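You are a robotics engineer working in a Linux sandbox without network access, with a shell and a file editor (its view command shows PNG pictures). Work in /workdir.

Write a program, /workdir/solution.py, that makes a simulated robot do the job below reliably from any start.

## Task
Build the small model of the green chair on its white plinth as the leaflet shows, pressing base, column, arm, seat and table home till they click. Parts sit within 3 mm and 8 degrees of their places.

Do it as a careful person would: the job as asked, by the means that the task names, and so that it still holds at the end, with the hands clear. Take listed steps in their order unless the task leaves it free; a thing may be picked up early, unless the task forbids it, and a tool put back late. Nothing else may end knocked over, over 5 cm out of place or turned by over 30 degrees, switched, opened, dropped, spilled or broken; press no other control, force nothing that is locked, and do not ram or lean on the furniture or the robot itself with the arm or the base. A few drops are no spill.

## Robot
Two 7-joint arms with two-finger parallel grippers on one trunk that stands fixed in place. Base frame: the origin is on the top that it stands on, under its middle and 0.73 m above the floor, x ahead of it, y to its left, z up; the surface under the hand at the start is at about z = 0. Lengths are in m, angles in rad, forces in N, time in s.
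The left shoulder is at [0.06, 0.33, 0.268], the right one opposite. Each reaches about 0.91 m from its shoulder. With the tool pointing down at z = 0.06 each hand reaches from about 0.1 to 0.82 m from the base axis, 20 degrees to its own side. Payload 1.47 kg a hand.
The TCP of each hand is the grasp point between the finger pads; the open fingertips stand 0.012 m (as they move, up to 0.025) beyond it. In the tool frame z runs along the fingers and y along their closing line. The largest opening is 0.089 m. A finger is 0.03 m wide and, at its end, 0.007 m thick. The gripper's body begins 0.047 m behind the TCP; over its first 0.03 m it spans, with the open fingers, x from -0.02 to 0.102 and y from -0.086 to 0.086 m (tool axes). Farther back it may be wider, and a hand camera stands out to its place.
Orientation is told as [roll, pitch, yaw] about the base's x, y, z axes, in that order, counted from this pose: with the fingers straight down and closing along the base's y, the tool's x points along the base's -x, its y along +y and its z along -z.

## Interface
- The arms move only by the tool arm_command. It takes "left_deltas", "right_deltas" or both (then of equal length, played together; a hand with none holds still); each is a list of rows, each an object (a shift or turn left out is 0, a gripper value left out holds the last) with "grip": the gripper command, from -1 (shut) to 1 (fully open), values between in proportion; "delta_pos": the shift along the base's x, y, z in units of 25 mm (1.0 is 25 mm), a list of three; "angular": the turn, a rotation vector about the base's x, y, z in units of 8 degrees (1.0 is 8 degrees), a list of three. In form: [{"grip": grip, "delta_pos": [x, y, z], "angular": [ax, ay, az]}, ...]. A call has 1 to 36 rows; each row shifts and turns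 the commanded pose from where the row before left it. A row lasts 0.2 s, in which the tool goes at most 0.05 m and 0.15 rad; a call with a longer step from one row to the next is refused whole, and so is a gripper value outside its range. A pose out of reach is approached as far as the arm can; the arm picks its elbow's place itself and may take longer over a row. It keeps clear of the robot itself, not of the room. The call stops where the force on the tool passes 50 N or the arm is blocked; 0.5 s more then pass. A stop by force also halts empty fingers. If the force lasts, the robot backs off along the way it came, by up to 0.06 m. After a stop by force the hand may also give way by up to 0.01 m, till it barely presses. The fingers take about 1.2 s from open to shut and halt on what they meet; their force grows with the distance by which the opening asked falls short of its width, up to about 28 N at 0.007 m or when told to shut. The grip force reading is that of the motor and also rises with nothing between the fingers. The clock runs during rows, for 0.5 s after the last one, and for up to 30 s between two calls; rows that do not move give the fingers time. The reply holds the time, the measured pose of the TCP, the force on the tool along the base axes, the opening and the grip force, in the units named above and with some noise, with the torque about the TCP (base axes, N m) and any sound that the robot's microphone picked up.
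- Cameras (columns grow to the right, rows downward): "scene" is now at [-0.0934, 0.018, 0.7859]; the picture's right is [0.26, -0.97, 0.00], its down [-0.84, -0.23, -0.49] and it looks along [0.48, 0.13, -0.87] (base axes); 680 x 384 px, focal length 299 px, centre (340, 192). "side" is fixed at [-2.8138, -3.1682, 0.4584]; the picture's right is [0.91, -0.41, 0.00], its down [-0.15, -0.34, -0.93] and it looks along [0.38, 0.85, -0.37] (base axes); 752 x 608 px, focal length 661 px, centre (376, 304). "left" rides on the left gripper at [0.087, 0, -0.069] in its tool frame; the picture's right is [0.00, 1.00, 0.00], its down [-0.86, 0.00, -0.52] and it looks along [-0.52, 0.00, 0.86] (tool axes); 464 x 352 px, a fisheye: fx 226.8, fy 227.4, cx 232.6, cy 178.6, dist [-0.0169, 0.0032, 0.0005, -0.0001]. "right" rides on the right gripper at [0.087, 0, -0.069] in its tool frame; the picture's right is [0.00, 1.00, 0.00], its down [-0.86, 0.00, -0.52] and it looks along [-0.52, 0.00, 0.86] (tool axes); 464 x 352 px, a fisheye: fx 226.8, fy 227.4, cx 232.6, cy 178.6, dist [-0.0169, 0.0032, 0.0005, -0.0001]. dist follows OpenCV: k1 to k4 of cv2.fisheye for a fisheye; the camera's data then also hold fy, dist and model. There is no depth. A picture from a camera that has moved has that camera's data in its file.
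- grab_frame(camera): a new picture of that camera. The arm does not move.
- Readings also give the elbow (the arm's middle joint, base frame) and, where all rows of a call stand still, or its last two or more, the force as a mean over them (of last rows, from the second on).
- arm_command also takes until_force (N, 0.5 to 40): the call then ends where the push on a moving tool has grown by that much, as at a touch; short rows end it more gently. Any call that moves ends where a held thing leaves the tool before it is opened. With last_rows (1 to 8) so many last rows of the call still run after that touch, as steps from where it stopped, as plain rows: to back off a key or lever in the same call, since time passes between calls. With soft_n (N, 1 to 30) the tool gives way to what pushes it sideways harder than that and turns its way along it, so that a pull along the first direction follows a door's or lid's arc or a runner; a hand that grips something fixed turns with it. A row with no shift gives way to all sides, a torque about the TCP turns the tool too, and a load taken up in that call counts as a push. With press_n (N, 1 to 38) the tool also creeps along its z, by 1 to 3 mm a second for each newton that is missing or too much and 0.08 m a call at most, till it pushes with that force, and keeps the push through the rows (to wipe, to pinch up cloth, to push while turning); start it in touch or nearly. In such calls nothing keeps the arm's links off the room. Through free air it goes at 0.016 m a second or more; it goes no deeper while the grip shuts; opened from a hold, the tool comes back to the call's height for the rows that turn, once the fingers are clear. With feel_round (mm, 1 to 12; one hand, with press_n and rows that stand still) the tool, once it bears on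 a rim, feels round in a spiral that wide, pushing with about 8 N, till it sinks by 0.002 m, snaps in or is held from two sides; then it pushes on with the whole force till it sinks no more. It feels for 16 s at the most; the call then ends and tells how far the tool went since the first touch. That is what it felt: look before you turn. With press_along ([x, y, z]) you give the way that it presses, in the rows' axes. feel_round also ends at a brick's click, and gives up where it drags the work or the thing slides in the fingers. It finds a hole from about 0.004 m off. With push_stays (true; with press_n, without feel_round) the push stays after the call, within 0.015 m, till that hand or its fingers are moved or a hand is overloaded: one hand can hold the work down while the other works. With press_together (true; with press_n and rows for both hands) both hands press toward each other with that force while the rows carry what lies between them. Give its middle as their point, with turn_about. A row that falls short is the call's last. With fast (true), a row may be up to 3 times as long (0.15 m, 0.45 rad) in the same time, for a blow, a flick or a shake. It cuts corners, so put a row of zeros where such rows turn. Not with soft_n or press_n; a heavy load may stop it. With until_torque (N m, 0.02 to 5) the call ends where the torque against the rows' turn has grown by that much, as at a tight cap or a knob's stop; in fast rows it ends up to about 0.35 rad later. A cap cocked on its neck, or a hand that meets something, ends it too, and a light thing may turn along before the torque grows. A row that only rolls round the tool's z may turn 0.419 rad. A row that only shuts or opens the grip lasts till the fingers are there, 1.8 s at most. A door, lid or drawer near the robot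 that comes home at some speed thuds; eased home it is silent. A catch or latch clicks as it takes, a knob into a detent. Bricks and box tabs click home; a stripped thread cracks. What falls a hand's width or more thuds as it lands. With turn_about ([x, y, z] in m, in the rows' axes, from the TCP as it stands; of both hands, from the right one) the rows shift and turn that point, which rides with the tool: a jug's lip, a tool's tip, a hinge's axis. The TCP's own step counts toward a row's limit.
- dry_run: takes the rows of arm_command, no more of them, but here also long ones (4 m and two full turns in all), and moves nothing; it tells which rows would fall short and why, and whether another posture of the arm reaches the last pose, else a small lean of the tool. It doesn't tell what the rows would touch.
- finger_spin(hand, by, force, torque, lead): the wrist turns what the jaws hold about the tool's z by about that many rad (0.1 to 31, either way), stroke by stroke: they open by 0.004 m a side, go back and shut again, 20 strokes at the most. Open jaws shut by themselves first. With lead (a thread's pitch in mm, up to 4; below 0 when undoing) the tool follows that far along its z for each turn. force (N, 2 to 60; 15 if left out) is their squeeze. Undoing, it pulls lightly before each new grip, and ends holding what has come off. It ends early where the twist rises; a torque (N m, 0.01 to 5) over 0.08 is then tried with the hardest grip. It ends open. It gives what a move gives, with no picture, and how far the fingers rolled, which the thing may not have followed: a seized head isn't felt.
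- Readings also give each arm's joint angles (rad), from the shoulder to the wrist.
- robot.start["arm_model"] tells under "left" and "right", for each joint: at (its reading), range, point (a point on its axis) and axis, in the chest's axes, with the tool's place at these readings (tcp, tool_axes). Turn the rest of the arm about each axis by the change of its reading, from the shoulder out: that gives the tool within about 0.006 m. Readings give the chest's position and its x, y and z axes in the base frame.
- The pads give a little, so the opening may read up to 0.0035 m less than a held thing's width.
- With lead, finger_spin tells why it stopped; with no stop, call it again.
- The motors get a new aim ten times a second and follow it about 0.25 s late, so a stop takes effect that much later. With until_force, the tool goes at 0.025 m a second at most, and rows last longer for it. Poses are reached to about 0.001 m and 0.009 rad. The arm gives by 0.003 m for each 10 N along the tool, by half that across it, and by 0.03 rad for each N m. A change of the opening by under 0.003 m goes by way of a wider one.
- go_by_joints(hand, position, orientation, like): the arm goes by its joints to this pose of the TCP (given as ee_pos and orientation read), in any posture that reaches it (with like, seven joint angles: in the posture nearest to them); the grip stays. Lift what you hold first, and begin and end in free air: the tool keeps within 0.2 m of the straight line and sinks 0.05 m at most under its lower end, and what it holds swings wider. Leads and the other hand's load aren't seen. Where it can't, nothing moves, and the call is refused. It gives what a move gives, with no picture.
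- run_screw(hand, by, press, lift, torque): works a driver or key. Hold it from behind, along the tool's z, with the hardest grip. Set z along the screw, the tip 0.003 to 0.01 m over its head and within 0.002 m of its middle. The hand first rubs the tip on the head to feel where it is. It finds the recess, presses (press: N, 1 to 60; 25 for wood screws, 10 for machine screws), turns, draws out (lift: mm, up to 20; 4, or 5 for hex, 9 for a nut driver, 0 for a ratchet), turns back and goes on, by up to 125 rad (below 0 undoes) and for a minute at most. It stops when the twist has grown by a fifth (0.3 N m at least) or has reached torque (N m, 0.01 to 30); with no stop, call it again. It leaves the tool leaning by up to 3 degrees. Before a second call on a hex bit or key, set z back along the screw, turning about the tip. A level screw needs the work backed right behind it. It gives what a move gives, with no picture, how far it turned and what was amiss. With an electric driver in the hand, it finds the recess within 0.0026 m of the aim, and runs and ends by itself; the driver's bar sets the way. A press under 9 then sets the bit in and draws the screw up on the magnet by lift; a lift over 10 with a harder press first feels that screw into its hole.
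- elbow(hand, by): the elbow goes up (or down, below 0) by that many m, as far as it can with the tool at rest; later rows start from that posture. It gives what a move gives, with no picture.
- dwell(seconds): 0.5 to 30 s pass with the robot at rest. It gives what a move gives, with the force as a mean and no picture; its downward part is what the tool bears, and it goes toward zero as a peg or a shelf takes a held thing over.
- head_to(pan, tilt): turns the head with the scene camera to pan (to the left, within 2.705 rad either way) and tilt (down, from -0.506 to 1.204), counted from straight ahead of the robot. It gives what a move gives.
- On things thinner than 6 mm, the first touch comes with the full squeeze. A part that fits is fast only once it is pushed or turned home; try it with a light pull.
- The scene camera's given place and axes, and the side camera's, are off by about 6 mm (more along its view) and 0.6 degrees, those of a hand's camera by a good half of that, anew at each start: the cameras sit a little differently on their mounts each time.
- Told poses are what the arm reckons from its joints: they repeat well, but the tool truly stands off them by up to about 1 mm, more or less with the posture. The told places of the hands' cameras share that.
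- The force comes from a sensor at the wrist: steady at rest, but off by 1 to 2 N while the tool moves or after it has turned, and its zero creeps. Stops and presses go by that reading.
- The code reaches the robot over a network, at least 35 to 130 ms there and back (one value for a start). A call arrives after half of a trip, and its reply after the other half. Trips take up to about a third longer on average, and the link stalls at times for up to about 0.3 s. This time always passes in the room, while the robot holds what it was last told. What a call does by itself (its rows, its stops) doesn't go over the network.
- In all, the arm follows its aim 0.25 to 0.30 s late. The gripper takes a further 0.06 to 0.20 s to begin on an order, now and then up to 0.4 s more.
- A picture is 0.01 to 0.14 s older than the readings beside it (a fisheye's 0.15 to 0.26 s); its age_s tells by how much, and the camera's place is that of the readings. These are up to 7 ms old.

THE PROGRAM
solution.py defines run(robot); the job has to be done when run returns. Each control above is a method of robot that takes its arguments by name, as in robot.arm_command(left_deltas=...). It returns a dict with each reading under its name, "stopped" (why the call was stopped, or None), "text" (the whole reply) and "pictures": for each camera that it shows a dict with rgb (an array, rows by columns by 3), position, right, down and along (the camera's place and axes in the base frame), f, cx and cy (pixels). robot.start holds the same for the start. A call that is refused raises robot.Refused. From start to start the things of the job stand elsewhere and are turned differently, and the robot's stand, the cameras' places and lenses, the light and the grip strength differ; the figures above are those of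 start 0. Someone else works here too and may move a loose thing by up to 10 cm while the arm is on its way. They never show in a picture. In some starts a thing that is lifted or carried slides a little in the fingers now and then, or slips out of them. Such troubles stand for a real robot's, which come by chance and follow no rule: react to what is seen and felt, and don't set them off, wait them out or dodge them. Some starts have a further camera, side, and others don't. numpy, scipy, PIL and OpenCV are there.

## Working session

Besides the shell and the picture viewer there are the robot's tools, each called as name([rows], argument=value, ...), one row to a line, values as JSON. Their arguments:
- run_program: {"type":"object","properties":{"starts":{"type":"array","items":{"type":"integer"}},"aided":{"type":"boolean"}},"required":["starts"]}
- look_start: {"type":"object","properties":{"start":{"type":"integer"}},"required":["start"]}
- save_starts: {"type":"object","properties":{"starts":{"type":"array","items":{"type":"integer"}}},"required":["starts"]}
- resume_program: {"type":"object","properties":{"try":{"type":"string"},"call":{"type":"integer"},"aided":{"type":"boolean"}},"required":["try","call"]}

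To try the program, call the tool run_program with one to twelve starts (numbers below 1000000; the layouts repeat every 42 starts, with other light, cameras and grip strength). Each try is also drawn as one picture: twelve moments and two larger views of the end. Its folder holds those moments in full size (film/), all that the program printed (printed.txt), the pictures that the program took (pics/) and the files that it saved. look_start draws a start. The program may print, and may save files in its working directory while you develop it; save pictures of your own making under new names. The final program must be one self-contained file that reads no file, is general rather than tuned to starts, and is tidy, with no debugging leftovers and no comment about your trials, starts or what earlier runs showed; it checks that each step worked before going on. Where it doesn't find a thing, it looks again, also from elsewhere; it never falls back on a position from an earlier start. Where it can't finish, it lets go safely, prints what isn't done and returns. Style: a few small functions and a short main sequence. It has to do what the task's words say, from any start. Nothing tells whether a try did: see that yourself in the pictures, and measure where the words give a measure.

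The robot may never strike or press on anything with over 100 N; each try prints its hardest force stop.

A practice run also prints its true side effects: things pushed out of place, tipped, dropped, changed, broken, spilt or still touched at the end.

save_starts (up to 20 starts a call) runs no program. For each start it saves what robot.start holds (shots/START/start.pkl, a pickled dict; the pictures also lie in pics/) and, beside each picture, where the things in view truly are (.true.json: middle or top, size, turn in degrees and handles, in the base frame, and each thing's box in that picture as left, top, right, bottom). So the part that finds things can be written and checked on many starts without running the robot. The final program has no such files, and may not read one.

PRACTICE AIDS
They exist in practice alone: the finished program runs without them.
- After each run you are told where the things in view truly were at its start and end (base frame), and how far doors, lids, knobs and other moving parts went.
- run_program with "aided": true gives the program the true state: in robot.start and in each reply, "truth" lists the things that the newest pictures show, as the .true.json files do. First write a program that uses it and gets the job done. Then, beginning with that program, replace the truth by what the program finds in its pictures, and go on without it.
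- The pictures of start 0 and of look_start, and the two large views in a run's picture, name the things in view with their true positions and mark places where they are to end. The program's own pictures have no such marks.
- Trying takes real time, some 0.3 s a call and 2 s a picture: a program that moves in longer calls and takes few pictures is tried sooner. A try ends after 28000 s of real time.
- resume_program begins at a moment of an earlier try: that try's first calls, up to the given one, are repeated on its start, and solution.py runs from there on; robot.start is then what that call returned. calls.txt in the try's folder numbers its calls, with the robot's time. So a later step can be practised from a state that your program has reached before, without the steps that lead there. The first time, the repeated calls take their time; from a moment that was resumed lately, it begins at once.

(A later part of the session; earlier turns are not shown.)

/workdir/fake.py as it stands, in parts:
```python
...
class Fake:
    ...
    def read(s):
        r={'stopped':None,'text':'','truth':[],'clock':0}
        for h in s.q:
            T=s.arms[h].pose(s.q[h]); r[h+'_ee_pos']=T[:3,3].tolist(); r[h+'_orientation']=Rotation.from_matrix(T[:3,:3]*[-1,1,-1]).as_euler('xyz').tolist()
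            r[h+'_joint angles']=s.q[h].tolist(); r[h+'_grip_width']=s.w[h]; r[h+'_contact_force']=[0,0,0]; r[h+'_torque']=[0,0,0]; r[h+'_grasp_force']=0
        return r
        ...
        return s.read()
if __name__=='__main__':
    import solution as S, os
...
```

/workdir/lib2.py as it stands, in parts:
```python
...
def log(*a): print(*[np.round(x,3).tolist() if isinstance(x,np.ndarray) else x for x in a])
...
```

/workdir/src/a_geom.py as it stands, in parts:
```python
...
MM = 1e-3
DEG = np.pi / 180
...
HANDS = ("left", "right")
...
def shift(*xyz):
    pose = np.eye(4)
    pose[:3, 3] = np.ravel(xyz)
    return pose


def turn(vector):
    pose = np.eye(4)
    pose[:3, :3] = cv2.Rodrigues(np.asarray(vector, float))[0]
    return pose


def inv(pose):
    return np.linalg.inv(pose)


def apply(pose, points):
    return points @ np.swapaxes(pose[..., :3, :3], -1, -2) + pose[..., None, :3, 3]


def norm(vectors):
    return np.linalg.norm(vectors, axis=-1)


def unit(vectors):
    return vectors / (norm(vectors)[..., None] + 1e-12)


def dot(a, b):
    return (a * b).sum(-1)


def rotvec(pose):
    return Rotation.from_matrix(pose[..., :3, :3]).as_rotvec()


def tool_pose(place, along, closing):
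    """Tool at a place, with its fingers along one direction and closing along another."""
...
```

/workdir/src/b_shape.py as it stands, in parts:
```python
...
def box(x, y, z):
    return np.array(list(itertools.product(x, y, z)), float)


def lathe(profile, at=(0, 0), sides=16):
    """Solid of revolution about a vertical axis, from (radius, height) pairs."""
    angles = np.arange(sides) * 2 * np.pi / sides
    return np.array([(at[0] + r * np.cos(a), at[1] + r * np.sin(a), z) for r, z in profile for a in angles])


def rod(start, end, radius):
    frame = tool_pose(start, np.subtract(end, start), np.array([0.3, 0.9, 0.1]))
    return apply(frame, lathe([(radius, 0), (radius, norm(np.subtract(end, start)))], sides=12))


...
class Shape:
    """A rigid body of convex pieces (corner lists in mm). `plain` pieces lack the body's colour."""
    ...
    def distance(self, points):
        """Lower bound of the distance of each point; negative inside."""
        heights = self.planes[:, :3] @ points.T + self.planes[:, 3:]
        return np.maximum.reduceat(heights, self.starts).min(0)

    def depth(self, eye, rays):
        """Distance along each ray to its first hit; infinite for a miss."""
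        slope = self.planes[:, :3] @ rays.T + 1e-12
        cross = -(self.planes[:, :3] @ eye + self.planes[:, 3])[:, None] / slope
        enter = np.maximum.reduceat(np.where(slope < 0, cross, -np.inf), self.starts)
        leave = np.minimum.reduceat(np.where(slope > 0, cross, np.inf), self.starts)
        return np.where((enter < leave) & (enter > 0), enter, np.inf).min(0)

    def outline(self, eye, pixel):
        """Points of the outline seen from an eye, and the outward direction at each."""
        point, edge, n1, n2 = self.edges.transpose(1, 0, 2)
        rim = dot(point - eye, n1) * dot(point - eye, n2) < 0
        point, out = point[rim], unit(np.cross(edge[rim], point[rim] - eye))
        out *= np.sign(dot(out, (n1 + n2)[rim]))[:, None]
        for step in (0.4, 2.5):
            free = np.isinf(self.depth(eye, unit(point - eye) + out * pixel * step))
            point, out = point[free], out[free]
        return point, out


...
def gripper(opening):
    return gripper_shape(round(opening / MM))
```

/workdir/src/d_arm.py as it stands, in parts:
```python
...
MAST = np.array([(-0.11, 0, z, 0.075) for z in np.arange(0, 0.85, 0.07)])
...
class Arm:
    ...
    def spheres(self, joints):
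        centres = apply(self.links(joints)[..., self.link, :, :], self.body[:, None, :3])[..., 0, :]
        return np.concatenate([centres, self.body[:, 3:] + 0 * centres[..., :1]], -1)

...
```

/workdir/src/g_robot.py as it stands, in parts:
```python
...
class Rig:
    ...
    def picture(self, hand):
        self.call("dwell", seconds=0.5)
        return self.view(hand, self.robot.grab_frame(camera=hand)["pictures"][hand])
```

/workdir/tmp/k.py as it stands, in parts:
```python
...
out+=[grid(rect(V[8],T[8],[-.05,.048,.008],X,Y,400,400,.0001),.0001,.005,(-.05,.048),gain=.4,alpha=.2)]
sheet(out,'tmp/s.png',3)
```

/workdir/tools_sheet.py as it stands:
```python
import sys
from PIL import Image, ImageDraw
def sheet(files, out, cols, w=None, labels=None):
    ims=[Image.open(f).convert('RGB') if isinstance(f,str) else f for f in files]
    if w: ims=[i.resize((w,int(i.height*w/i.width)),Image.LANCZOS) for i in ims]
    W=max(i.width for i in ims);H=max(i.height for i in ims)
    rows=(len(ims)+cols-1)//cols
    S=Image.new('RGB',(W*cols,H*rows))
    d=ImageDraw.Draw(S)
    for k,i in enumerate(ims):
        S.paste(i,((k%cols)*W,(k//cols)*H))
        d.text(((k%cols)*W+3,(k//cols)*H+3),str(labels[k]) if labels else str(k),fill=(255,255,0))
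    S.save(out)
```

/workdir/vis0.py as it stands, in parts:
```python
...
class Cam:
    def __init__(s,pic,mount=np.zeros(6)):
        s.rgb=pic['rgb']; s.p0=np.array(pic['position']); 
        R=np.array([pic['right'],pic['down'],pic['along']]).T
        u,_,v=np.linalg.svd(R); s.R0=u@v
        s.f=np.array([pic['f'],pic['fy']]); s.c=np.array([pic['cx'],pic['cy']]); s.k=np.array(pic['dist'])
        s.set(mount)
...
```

```bash
cd /workdir; cat > src/c_view.py <<'E'
# ---------------------------------------------------------------- pictures

CAMERA = tool_pose((0.0866, 0, -0.069), (-0.5175, 0, 0.8557), (-0.8557, 0, -0.5175))
PIXEL = 1 / 227


def ramp(values, zero, one):
    return np.clip((values - zero) / (one - zero), 0, 1)


def tones(rgb):
    """How well colours (white balanced, the bench's brightness being 1) match each named tone."""
    light = np.log(rgb + 0.06)
    red, blue, light = light[..., 0] - light[..., 1], light[..., 2] - light[..., 1], light[..., 1]
    warmth = red - blue
    match = {"green": ramp(-blue - 1.9 * np.maximum(red, -0.05), 0.15, 0.45),
             "red": ramp(red + 0.5 * blue, 0.15, 0.4), "blue": ramp(warmth, -0.08, -0.28)}
    rest = 1 - np.maximum.reduce(list(match.values()))
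    match["dark"] = rest * ramp(light + 3 * np.maximum(warmth, 0.05), 0.75, -0.15)
    match["white"] = rest * ramp(warmth, 0.26, 0.12) * ramp(light, -0.3, 0.2)
    match["wood"] = (rest - match["dark"]) * ramp(warmth, 0.14, 0.28)
    match["oak"] = rest * ramp(warmth, 0.35, 0.75)
    return match


def sample(image, pixels):
    flat = np.resize(pixels.astype(np.float32), (pixels.size // 2000 + 1, 1000, 2))
    values = cv2.remap(image, flat, None, cv2.INTER_LINEAR).reshape((-1,) + image.shape[2:])
    return values[:pixels.size // 2].reshape(pixels.shape[:-1] + image.shape[2:])


class Camera:
    """What is learnt about a hand's camera: how it sits on its mount, and its colour cast."""

    def __init__(self):
        self.mount, self.whites = np.eye(4), []

    def balanced(self, rgb):
        """The gripper's white body, at the foot of every picture, gives the white balance."""
        rgb = cv2.GaussianBlur(rgb.astype(np.float32), (0, 0), 0.6)
        white = np.median(rgb[-16:-2, 150:310], axis=(0, 1))
        self.whites.append(white / white[1])
        rgb /= 0.6 * white[1] * np.median(self.whites[:9], axis=0)
        wood = (abs(rgb[..., 0] / (rgb[..., 2] + 0.01) - 1.7) < 0.4) & (rgb[..., 1] > 0.2)
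        return rgb / np.percentile(rgb[wood, 1], 60) if wood.mean() > 0.05 else rgb


class View:
    """A picture of a hand's fisheye camera. `clear` marks where the robot itself is not in the way."""

    def __init__(self, picture, camera):
        self.camera, self.told = camera, tool_pose(picture["position"], picture["along"], picture["down"])
        self.focal, self.centre = np.array([picture["f"], picture["fy"]]), np.array([picture["cx"], picture["cy"]])
        self.bend = [*picture["dist"][::-1], 1]
        self.grey, self.rgb = cv2.cvtColor(picture["rgb"], cv2.COLOR_RGB2GRAY), camera.balanced(picture["rgb"])
        self.clear = cv2.circle(np.zeros(self.grey.shape, np.float32), self.centre.astype(int), 226, 1, -1)

    @property
    def pose(self):
        return self.told @ self.camera.mount

    @property
    def eye(self):
        return self.pose[:3, 3]

    @functools.cached_property
    def tones(self):
        return tones(self.rgb)

    def project(self, points):
        local = apply(inv(self.pose), points)
        radius = np.hypot(local[..., 0], local[..., 1]) + 1e-12
        angle = np.arctan2(radius, local[..., 2])
        scale = angle * np.polyval(self.bend, np.minimum(angle, 1.5) ** 2) / radius
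        return local[..., :2] * scale[..., None] * self.focal + self.centre

    def rays(self, pixels):
        """Directions in the camera's own frame."""
        flat = (pixels - self.centre) / self.focal
        angle = norm(flat)
        for _ in range(4):
            angle = norm(flat) / np.polyval(self.bend, angle ** 2)
        return np.concatenate([unit(flat) * np.sin(angle)[..., None], np.cos(angle)[..., None]], -1)

    def mask_robot(self, grippers, spheres):
        pixels = np.mgrid[:self.grey.shape[1]:2, :self.grey.shape[0]:2].T + 0.5
        rays = self.rays(pixels).reshape(-1, 3) @ self.pose[:3, :3].T
        centres = spheres[:, :3] - self.eye
        hit = (rays @ centres.T > np.sqrt(np.maximum(dot(centres, centres) - spheres[:, 3] ** 2, 0))).any(1)
        for shape, pose in grippers:
            hit |= np.isfinite(shape.depth(self.eye, rays, pose))
        hit = cv2.resize(hit.reshape(pixels.shape[:2]).astype(np.uint8), self.grey.shape[::-1])
        self.clear *= 1 - cv2.dilate(hit, np.ones((5, 5)), borderValue=1)


def seen_tones(views, points, names):
    """For each point, the mean match with the named tones over the views that show it."""
    total, weight = 0, 1e-3
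    for view in views:
        layers = np.dstack([view.clear * view.tones[name] for name in names] + [view.clear])
        values = sample(layers, view.project(points)) / norm(points - view.eye)[..., None]
        total, weight = total + values[..., :-1], weight + values[..., -1:]
    return np.moveaxis(total / np.maximum(weight, 0.5 * len(views)), -1, 0)


def matched_corners(views):
    """Rows of (view, other view) and the two rays of each feature that is seen in both."""
    sift, found, pairs, rays = cv2.SIFT_create(contrastThreshold=0.015, enable_precise_upscale=True), [], [], []
    for view in views:
        keys, codes = sift.detectAndCompute(view.grey, cv2.erode(view.clear.astype(np.uint8), np.ones((9, 9))))
        found.append((view.rays(np.array([key.pt for key in keys])), np.sqrt(codes / codes.sum(1, keepdims=True))))
    for (i, (rays1, codes1)), (j, (rays2, codes2)) in itertools.combinations(enumerate(found), 2):
        unlike = np.sqrt(np.maximum(1 - codes1 @ codes2.T, 0))
        best, (first, second) = unlike.argmin(1), np.sort(unlike)[:, :2].T
        sure = (first < 0.75 * second) & (unlike.argmin(0)[best] == np.arange(len(best)))
        if norm(views[i].eye - views[j].eye) > 0.02:
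            pairs += [(i, j)] * sure.sum()
            rays += zip(rays1[sure], rays2[best[sure]])
    return np.array(pairs), np.array(rays)


def calibrate(camera, views):
    """Find how a camera sits on its mount: rays to one feature from two places have to meet."""
    views = [view for view in views if view.camera is camera]
    told, (pairs, rays) = np.array([view.told for view in views]), matched_corners(views)

    def misses(error):
        poses = (told @ shift(error[:3] * MM) @ turn(error[3:] * PIXEL))[pairs]
        a, b = (poses[..., :3, :3] @ rays[..., None])[..., 0].transpose(1, 0, 2)
        base = poses[:, 0, :3, 3] - poses[:, 1, :3, 3]
        miss = dot(np.cross(base, a), b) / np.hypot(norm(np.cross(base, a)), norm(np.cross(base, b)))
        return np.r_[miss / PIXEL, error * 0.03]

    error = np.zeros(6)
    for scale in (3, 1, 0.3):
        error = least_squares(misses, error, loss="cauchy", f_scale=scale).x
    camera.mount = shift(error[:3] * MM) @ turn(error[3:] * PIXEL)


# ---------------------------------------------------------------- fitting outlines

def outline_errors(thing, pose, view, reach, others):
    """Points of a thing's outline, their outward directions, how far out the picture's edge lies, and how clearly."""
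    points, out = thing.shape.outline(apply(inv(pose), view.eye[None])[0], PIXEL)
    points, out = apply(pose, points), out @ pose[:3, :3].T
    pixels, ranges = view.project(points), norm(points - view.eye)
    across = view.project(points + out * PIXEL * ranges[:, None]) - pixels
    shown = sample(view.clear, pixels[:, None] + across[:, None] * [[-1.5], [1.5]]).min(1, initial=1) > 0.99
    for other in others:
        shown &= other.shape.depth(view.eye, unit(points - view.eye), other.pose) > ranges - 0.004
    steps = np.arange(-reach - 2, reach + 2.1, 0.5)
    colours = sample(view.rgb, pixels[shown, None] + across[shown, None] * steps[:, None])
    tone, inner = tones(colours)[thing.tone], np.arange(3, len(steps) - 3)
    contrast = norm(colours[:, inner + 1] - colours[:, inner - 1])
    fall = np.maximum(tone[:, inner - 3] - tone[:, inner + 3], 0)
    strength = np.minimum(contrast / (norm(colours[:, inner]) + 0.3) * 8, 1.5) * (fall + 0.15 * tone[:, inner - 3])
    before, peak, after = contrast[:, :-2], contrast[:, 1:-1], contrast[:, 2:]
    strength = strength[:, 1:-1] * (peak >= before) * (peak > after)
    offset = steps[4:-4] + 0.25 * (after - before) / np.maximum(2 * peak - before - after, 1e-6)
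    best = np.arange(len(tone)), (strength / (1 + (steps[4:-4] / reach) ** 2)).argmax(1)
    return points[shown], out[shown], np.clip(offset[best], -reach, reach), ramp(strength[best], 0.03, 0.35)


def fit(thing, pose, views, others=(), reaches=(7, 5, 3, 2, 2), doubt=(0.02, 0.5)):
    """Move a pose till the outline lies on the edges in the pictures. `doubt` (m, rad) is how far it may be off."""
    moved = np.zeros(6)
    for reach in reaches:
        middle, stiffness = apply(pose, thing.shape.middle[None])[0], np.diag(np.repeat(doubt, 3) ** -2.0)
        pull = -stiffness @ moved
        for view in views:
            points, out, errors, clarity = outline_errors(thing, pose, view, reach, others)
            rates = np.c_[out, np.cross(points - middle, out)] / (PIXEL * norm(points - view.eye))[:, None]
            weights = clarity / (1 + (errors / (0.4 * reach)) ** 2)
            stiffness, pull = stiffness + rates.T * weights @ rates, pull + rates.T * weights @ errors
        step = np.linalg.solve(stiffness, pull)
        pose, moved = shift(middle + step[:3]) @ turn(step[3:]) @ shift(-middle) @ pose, moved + step
    return pose


def agreement(thing, pose, views, others=()):
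    """The share of the outline that lies on edges in the pictures."""
    found = [outline_errors(thing, pose, view, 2, others)[2:] for view in views]
    errors, clarity = np.concatenate(found, axis=1)
    return (clarity * ramp(abs(errors), 2, 0.7)).sum() / (len(errors) + 5)


E
python - <<'E'
s=open('/workdir/src/b_shape.py').read()
old=s[s.index("    def depth(self"):s.index("    def outline(self")]
new='''    def depth(self, eye, rays, pose=np.eye(4)):
        """Distance along each ray to its first hit; infinite for a miss."""
        eye, rays, depth = (eye - pose[:3, 3]) @ pose[:3, :3], rays @ pose[:3, :3], np.full(len(rays), np.inf)
        near = rays @ (self.middle - eye) > np.emath.sqrt(norm(self.middle - eye) ** 2 - self.radius ** 2).real
        near |= norm(self.middle - eye) < self.radius
        slope = (self.planes[:, :3] @ rays[near].T + 1e-12).astype(np.float32)
        cross = -(self.planes[:, :3] @ eye + self.planes[:, 3]).astype(np.float32)[:, None] / slope
        enter = np.maximum.reduceat(np.where(slope < 0, cross, -np.inf), self.starts)
        leave = np.minimum.reduceat(np.where(slope > 0, cross, np.inf), self.starts)
        depth[near] = np.where((enter < leave) & (enter > 0), enter, np.inf).min(0)
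        return depth

'''
open('/workdir/src/b_shape.py','w').write(s.replace(old,new))
E
cat > off.py <<'E'
import pickle, numpy as np, cv2, sys, time, types
from PIL import Image
from tools_sheet import sheet
for f in ('a_geom','b_shape','c_view','d_arm'): exec(open(f'/workdir/src/{f}.py').read())
np.set_printoptions(precision=2,suppress=True,linewidth=200)
M0={h:shift(m[:3])@turn(m[3:6]) for h,m in pickle.load(open('/workdir/tmp/006_start0_mount.pkl','rb')).items()}
ST=pickle.load(open('/workdir/shots/0/start.pkl','rb'))
CAMS={h:Camera() for h in HANDS}
for h in HANDS:
    CAMS[h].mount=M0[h]
    for k in range(9): CAMS[h].balanced(ST['pictures'][h]['rgb'])
def rpose(r,h):
    T=shift(r[h+'_ee_pos']); T[:3,:3]=Rotation.from_euler('xyz',r[h+'_orientation']).as_matrix()*[-1,1,-1]; return T
def load(run,idx=None):
    V=[]
    for i,s in enumerate(pickle.load(open(f'/workdir/runs/{run}_start0/shots.pkl','rb'))):
        if idx is not None and i not in idx: continue
        v=View(s['pic'],CAMS[s['hand']]); v.s=s; v.raw=s['pic']['rgb']; V.append(v); r=s.get('read',{})
        g=[(gripper(r[h+'_grip_width']),rpose(r,h)) for h in HANDS] if 'left_ee_pos' in r else [(gripper(.089),v.told@inv(CAMERA))]
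        v.mask_robot(g,MAST)
    return V
def rect(v,T,o,ex,ey,nx,ny,res):
    a,b=np.meshgrid((np.arange(nx)-(nx-1)/2)*res,(np.arange(ny)-(ny-1)/2)*res)
    return sample(v.raw,v.project(apply(T,np.array(o)+a[...,None]*ex+b[...,None]*ey)))
from vis0 import grid
def overlay(v,thing,pose,size=300,others=(),zoom=1.15):
    p,o,e,c=outline_errors(thing,pose,v,2,others); uv=v.project(apply(pose,thing.shape.corners))
    m=(uv.min(0)+uv.max(0))/2; k=size/(np.ptp(uv,axis=0).max()*zoom+8)
    im=cv2.warpAffine(v.raw,np.array([[k,0,size/2-k*m[0]],[0,k,size/2-k*m[1]]]),(size,size),flags=cv2.INTER_CUBIC)
    im=(255*(im/max(np.percentile(im,99),1)).clip(0,1)**.75).astype(np.uint8)
    for q,ee,cc in zip((v.project(p)-m)*k+size/2,e,c): cv2.circle(im,q.round().astype(int),1,(0,255,0) if abs(ee)<1 and cc>.4 else (255,0,0),-1)
    return Image.fromarray(im)
E
cat > fitparts.py <<'E'
from off import *
NS=types.SimpleNamespace
def star(hub,htop,zi0,zi1,wi,zo0,zo1,wo,R,fr,f0,f1):
    leg=np.r_[box([9],(-wi,wi),(zi0,zi1)),box([R],(-wo,wo),(zo0,zo1))]; foot=lathe([(fr,f0),(fr,f1)],(R,0))
    return Shape([lathe([(hub,13),(hub,htop)]),lathe([(7,0),(7,13)])]+[apply(turn(Z*k*72*DEG),p) for k in range(5) for p in (leg,foot)])
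def arm(ring,rh,r,z,L,bend,cr,c0,c1):
    u=np.array([-.8,.6,0]); path=[u*8+Z*z,u*(L-bend)+Z*z,u*(L-.29*bend)+Z*(z+.29*bend),u*L+Z*(z+bend),u*L+Z*c0]
    return Shape([box((-ring,ring),(-ring,ring),(0,rh)),lathe([(cr,c0),(cr,c1)],u*L)]+[rod(a,b,r) for a,b in zip(path,path[1:])],[box((-2.5,2.5),(-2.5,2.5),(c1,89))+u*L])
def table(x0,y0,z0,rc,cx,cy,cr,c0,c1,sx,sy,s0):
    plate=np.concatenate([lathe([(rc,z0),(rc,8)],(x,y)) for x in (x0+rc,63.5-rc) for y in (y0+rc,68.5-rc)])
    return Shape([plate,lathe([(cr,c0),(cr,c1)],(cx,cy),24),box((sx-6.5,sx+6.5),(sy-6.5,sy+6.5),(s0,3))])
def bottle(r,zs,rn,zn): return Shape([lathe([(r-1,0),(r,1.5),(r,zs),(rn,zn)])],[lathe([(3.8,zn),(3.8,45)])])
def castor(r0,r1,r2,r3,r4,h): return Shape([lathe([(r0,0),(r1,3),(r2,7),(r3,12),(r4,h)])],[lathe([(2.2,h),(2.2,21.7)])],1.5)
def slab(x,y,z): return Shape([box((-x,x),(-y,y),(0,z))])
def plinth(x0,x1,y,z0,z1): return Shape([box((x0,x1),(-y,y),(z0,z1))],spacing=4)
def refine(make,p,tone,groups,sd=1.):
    p=np.array(p,float); p0=p.copy(); poses=[g[0] for g in groups]
    for it in range(5):
        th=NS(shape=make(*p),tone=tone)
        poses=[fit(th,T,g[1],reaches=(7,5,3,2,2) if it==0 else (2,2),doubt=g[2]) for T,g in zip(poses,groups)]
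        n=len(p)+6*len(groups); A=np.diag(np.r_[np.full(len(p),sd**-2.)*4,np.concatenate([np.repeat(g[2],3)**-2. for g in groups])]); b=np.r_[(p0-p)*4/sd**2,np.zeros(n-len(p))]
        alts=[make(*(p+.2*e)) for e in np.eye(len(p))]
        for gi,(T,g) in enumerate(zip(poses,groups)):
            mid=apply(T,th.shape.middle[None])[0]
            for v in g[1]:
                P,o,e,c=outline_errors(th,T,v,2.5,()); L=apply(inv(T),P); J=np.zeros((len(P),n))
                J[:,:len(p)]=np.array([(th.shape.distance(L)-a.distance(L))/.2 for a in alts]).T
                alt2=[make(*(p-.2*e_)) for e_ in np.eye(len(p))] if v is groups[0][1][0] else alt2
                J[:,:len(p)]=(J[:,:len(p)]+np.array([(a.distance(L+(o@T[:3,:3])*.0005)-th.shape.distance(L+(o@T[:3,:3])*.0005))/.2 for a in alt2]).T)/2*1.3
                J[:,len(p)+6*gi:len(p)+6*gi+6]=np.c_[o,np.cross(P-mid,o)]; J/=(PIXEL*norm(P-v.eye))[:,None]
                w=c/(1+(e/.8)**2); A+=J.T*w@J; b+=J.T*w@e
        p+=np.linalg.solve(A,b)[:len(p)]
    th=NS(shape=make(*p),tone=tone); poses=[fit(th,T,g[1],reaches=(2,2),doubt=g[2]) for T,g in zip(poses,groups)]
    print(make.__name__,dict(zip(make.__code__.co_varnames,p.round(1).tolist())))
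    for T,g in zip(poses,groups): print('   ',T[:3,3]*1e3,rotvec(T)/DEG,round(agreement(th,T,g[1]),2))
    return [overlay(v,th,T) for T,g in zip(poses,groups) for v in g[1][:g[3] if len(g)>3 else 2]]
def inhand(V,h):
    for v in V: v.told=inv(rpose(v.s['read'],h))@v.told
    return V
if __name__=='__main__':
    V=load('006'); ims=[]; F=(.02,.5); U=(.02,.002)
    ims+=refine(star,(11.2,44,18,34,3.5,1,9,3.5,80,5.2,0,10.5),'dark',[(shift(.4317,-.1636,0)@turn(-3*DEG*Z),V[16:21],U),(shift(.41,.104,.032),load('016',[6])+load('018',[0]),U,1)])
    u=np.array([np.cos(116*DEG),np.sin(116*DEG),0]); ring=np.array([.1515,.0602,0]); P=shift(ring)@turn(-27*DEG*Z); G=tool_pose(ring+u*.030+Z*.0250,-Z,np.cross(Z,u))
    ims+=refine(arm,(8,7.5,3.2,4,100,10,6,67,81),'dark',[(P,V[32:36],F),(inv(G)@P,inhand(load('016',[2,3,4,5,6]),'right'),F,1)])
    rel=tool_pose([-.0505-.005,.0485,-.004+.0245+.0008],-Z,Y)
    ims+=refine(table,(-36.5,-68.5,2,5,-50.5,48.5,13,-8,8,53.5,53.5,-6.5),'dark',[(shift(.272,-.2155,.027),V[21:27],F,3),(inv(rel),inhand(load('020'),'right'),F,1)])
    ims+=refine(bottle,(9,27,4.5,37),'blue',[(shift(.224,.179,.0122),V[36:40],U)])
    ims+=refine(castor,(7,8.1,8.4,7.7,6,15.2),'dark',[(shift(.163,-.056,0),V[27:36],U),(shift(.157,.253,0),V[36:40],U,1)])
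    ims+=refine(slab,(2,30,30),'red',[(shift(.228,-.086,.012),V[27:32],U)])
    ims+=refine(slab,(2,26.5,35),'white',[(shift(.276,-.086,.012),V[27:32],U)])
    ims+=refine(plinth,(-112,100,109,0,16),'white',[(shift(.41,.104,0),V[:12],(.02,.002),1),(shift(.41,.104,0),V[46:],U,0)])
    sheet(ims,'tmp/s.png',5)
E
time python fitparts.py
```

```text
star {'hub': 11.6, 'htop': 44.3, 'zi0': 19.0, 'zi1': 33.4, 'wi': 3.5, 'zo0': 2.1, 'zo1': 8.6, 'wo': 3.6, 'R': 80.0, 'fr': 5.8, 'f0': 0.6, 'f1': 10.3}
    [ 431.33 -163.19   -1.2 ] [-0.05  0.01 -3.37] 0.81
    [409.66 104.    29.64] [ 0.05 -0.26 -0.24] 0.73
arm {'ring': 7.8, 'rh': 8.3, 'r': 3.3, 'z': 4.2, 'L': 100.7, 'bend': 10.3, 'cr': 5.7, 'c0': 67.6, 'c1': 81.1}
    [151.56  59.73  -0.5 ] [ -0.23  -1.87 -26.96] 0.95
    [30.16 -0.35 24.27] [-169.32   56.17    3.47] 0.92
table {'x0': -37.3, 'y0': -68.4, 'z0': 1.4, 'rc': 5.0, 'cx': -50.3, 'cy': 48.8, 'cr': 13.1, 'c0': -7.5, 'c1': 7.7, 'sx': 53.5, 'sy': 53.2, 's0': -7.4}
    [ 271.79 -215.83   26.1 ] [-0.1   0.14 -0.01] 0.83
    [-54.82 -48.24  21.2 ] [  -0.2  -179.8     0.45] 0.46
bottle {'r': 9.2, 'zs': 26.7, 'rn': 4.1, 'zn': 36.8}
    [224.42 178.83  11.09] [0.05 0.09 0.  ] 0.84
castor {'r0': 5.9, 'r1': 7.5, 'r2': 8.0, 'r3': 6.7, 'r4': 5.4, 'h': 14.5}
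    [163.41 -56.21   1.55] [-0.03  0.02  0.  ] 0.97
    [157.08 253.06   1.04] [ 0.01  0.02 -0.  ] 0.96
slab {'x': 1.5, 'y': 30.0, 'z': 28.1}
    [228.5  -86.33  13.83] [ 0.14 -0.28  0.02] 0.81
slab {'x': 1.8, 'y': 26.4, 'z': 34.7}
    [276.74 -86.5   12.01] [ 0.04 -0.34  0.02] 0.74
plinth {'x0': -112.8, 'x1': 100.6, 'y': 109.9, 'z0': 1.2, 'z1': 15.2}
    [410.33 103.65  -0.04] [0.05 0.02 0.03] 0.99
    [410.1  104.54   0.49] [ 0.15 -0.16  0.04] 0.97
real	0m10.863s
user	0m14.035s
sys	0m0.937s
```

```bash
cd /workdir; ls; ls src; wc -l src/* *.py
```

```text
exp.py
fake.py
fitparts.py
fitseat.py
lib0.py
lib1.py
lib2.py
mkexp.sh
off.py
pics
runs
shots
solution.py
src
start0
swings.txt
tmp
tools_sheet.py
truth.py
vis0.py
a_geom.py
b_shape.py
c_view.py
d_arm.py
g_robot.py
   72 src/a_geom.py
  116 src/b_shape.py
  186 src/c_view.py
  182 src/d_arm.py
  104 src/g_robot.py
   11 exp.py
   34 fake.py
   52 fitparts.py
   69 fitseat.py
   55 lib0.py
   70 lib1.py
   52 lib2.py
   32 off.py
  533 solution.py
   13 tools_sheet.py
    7 truth.py
  104 vis0.py
 1692 total
```

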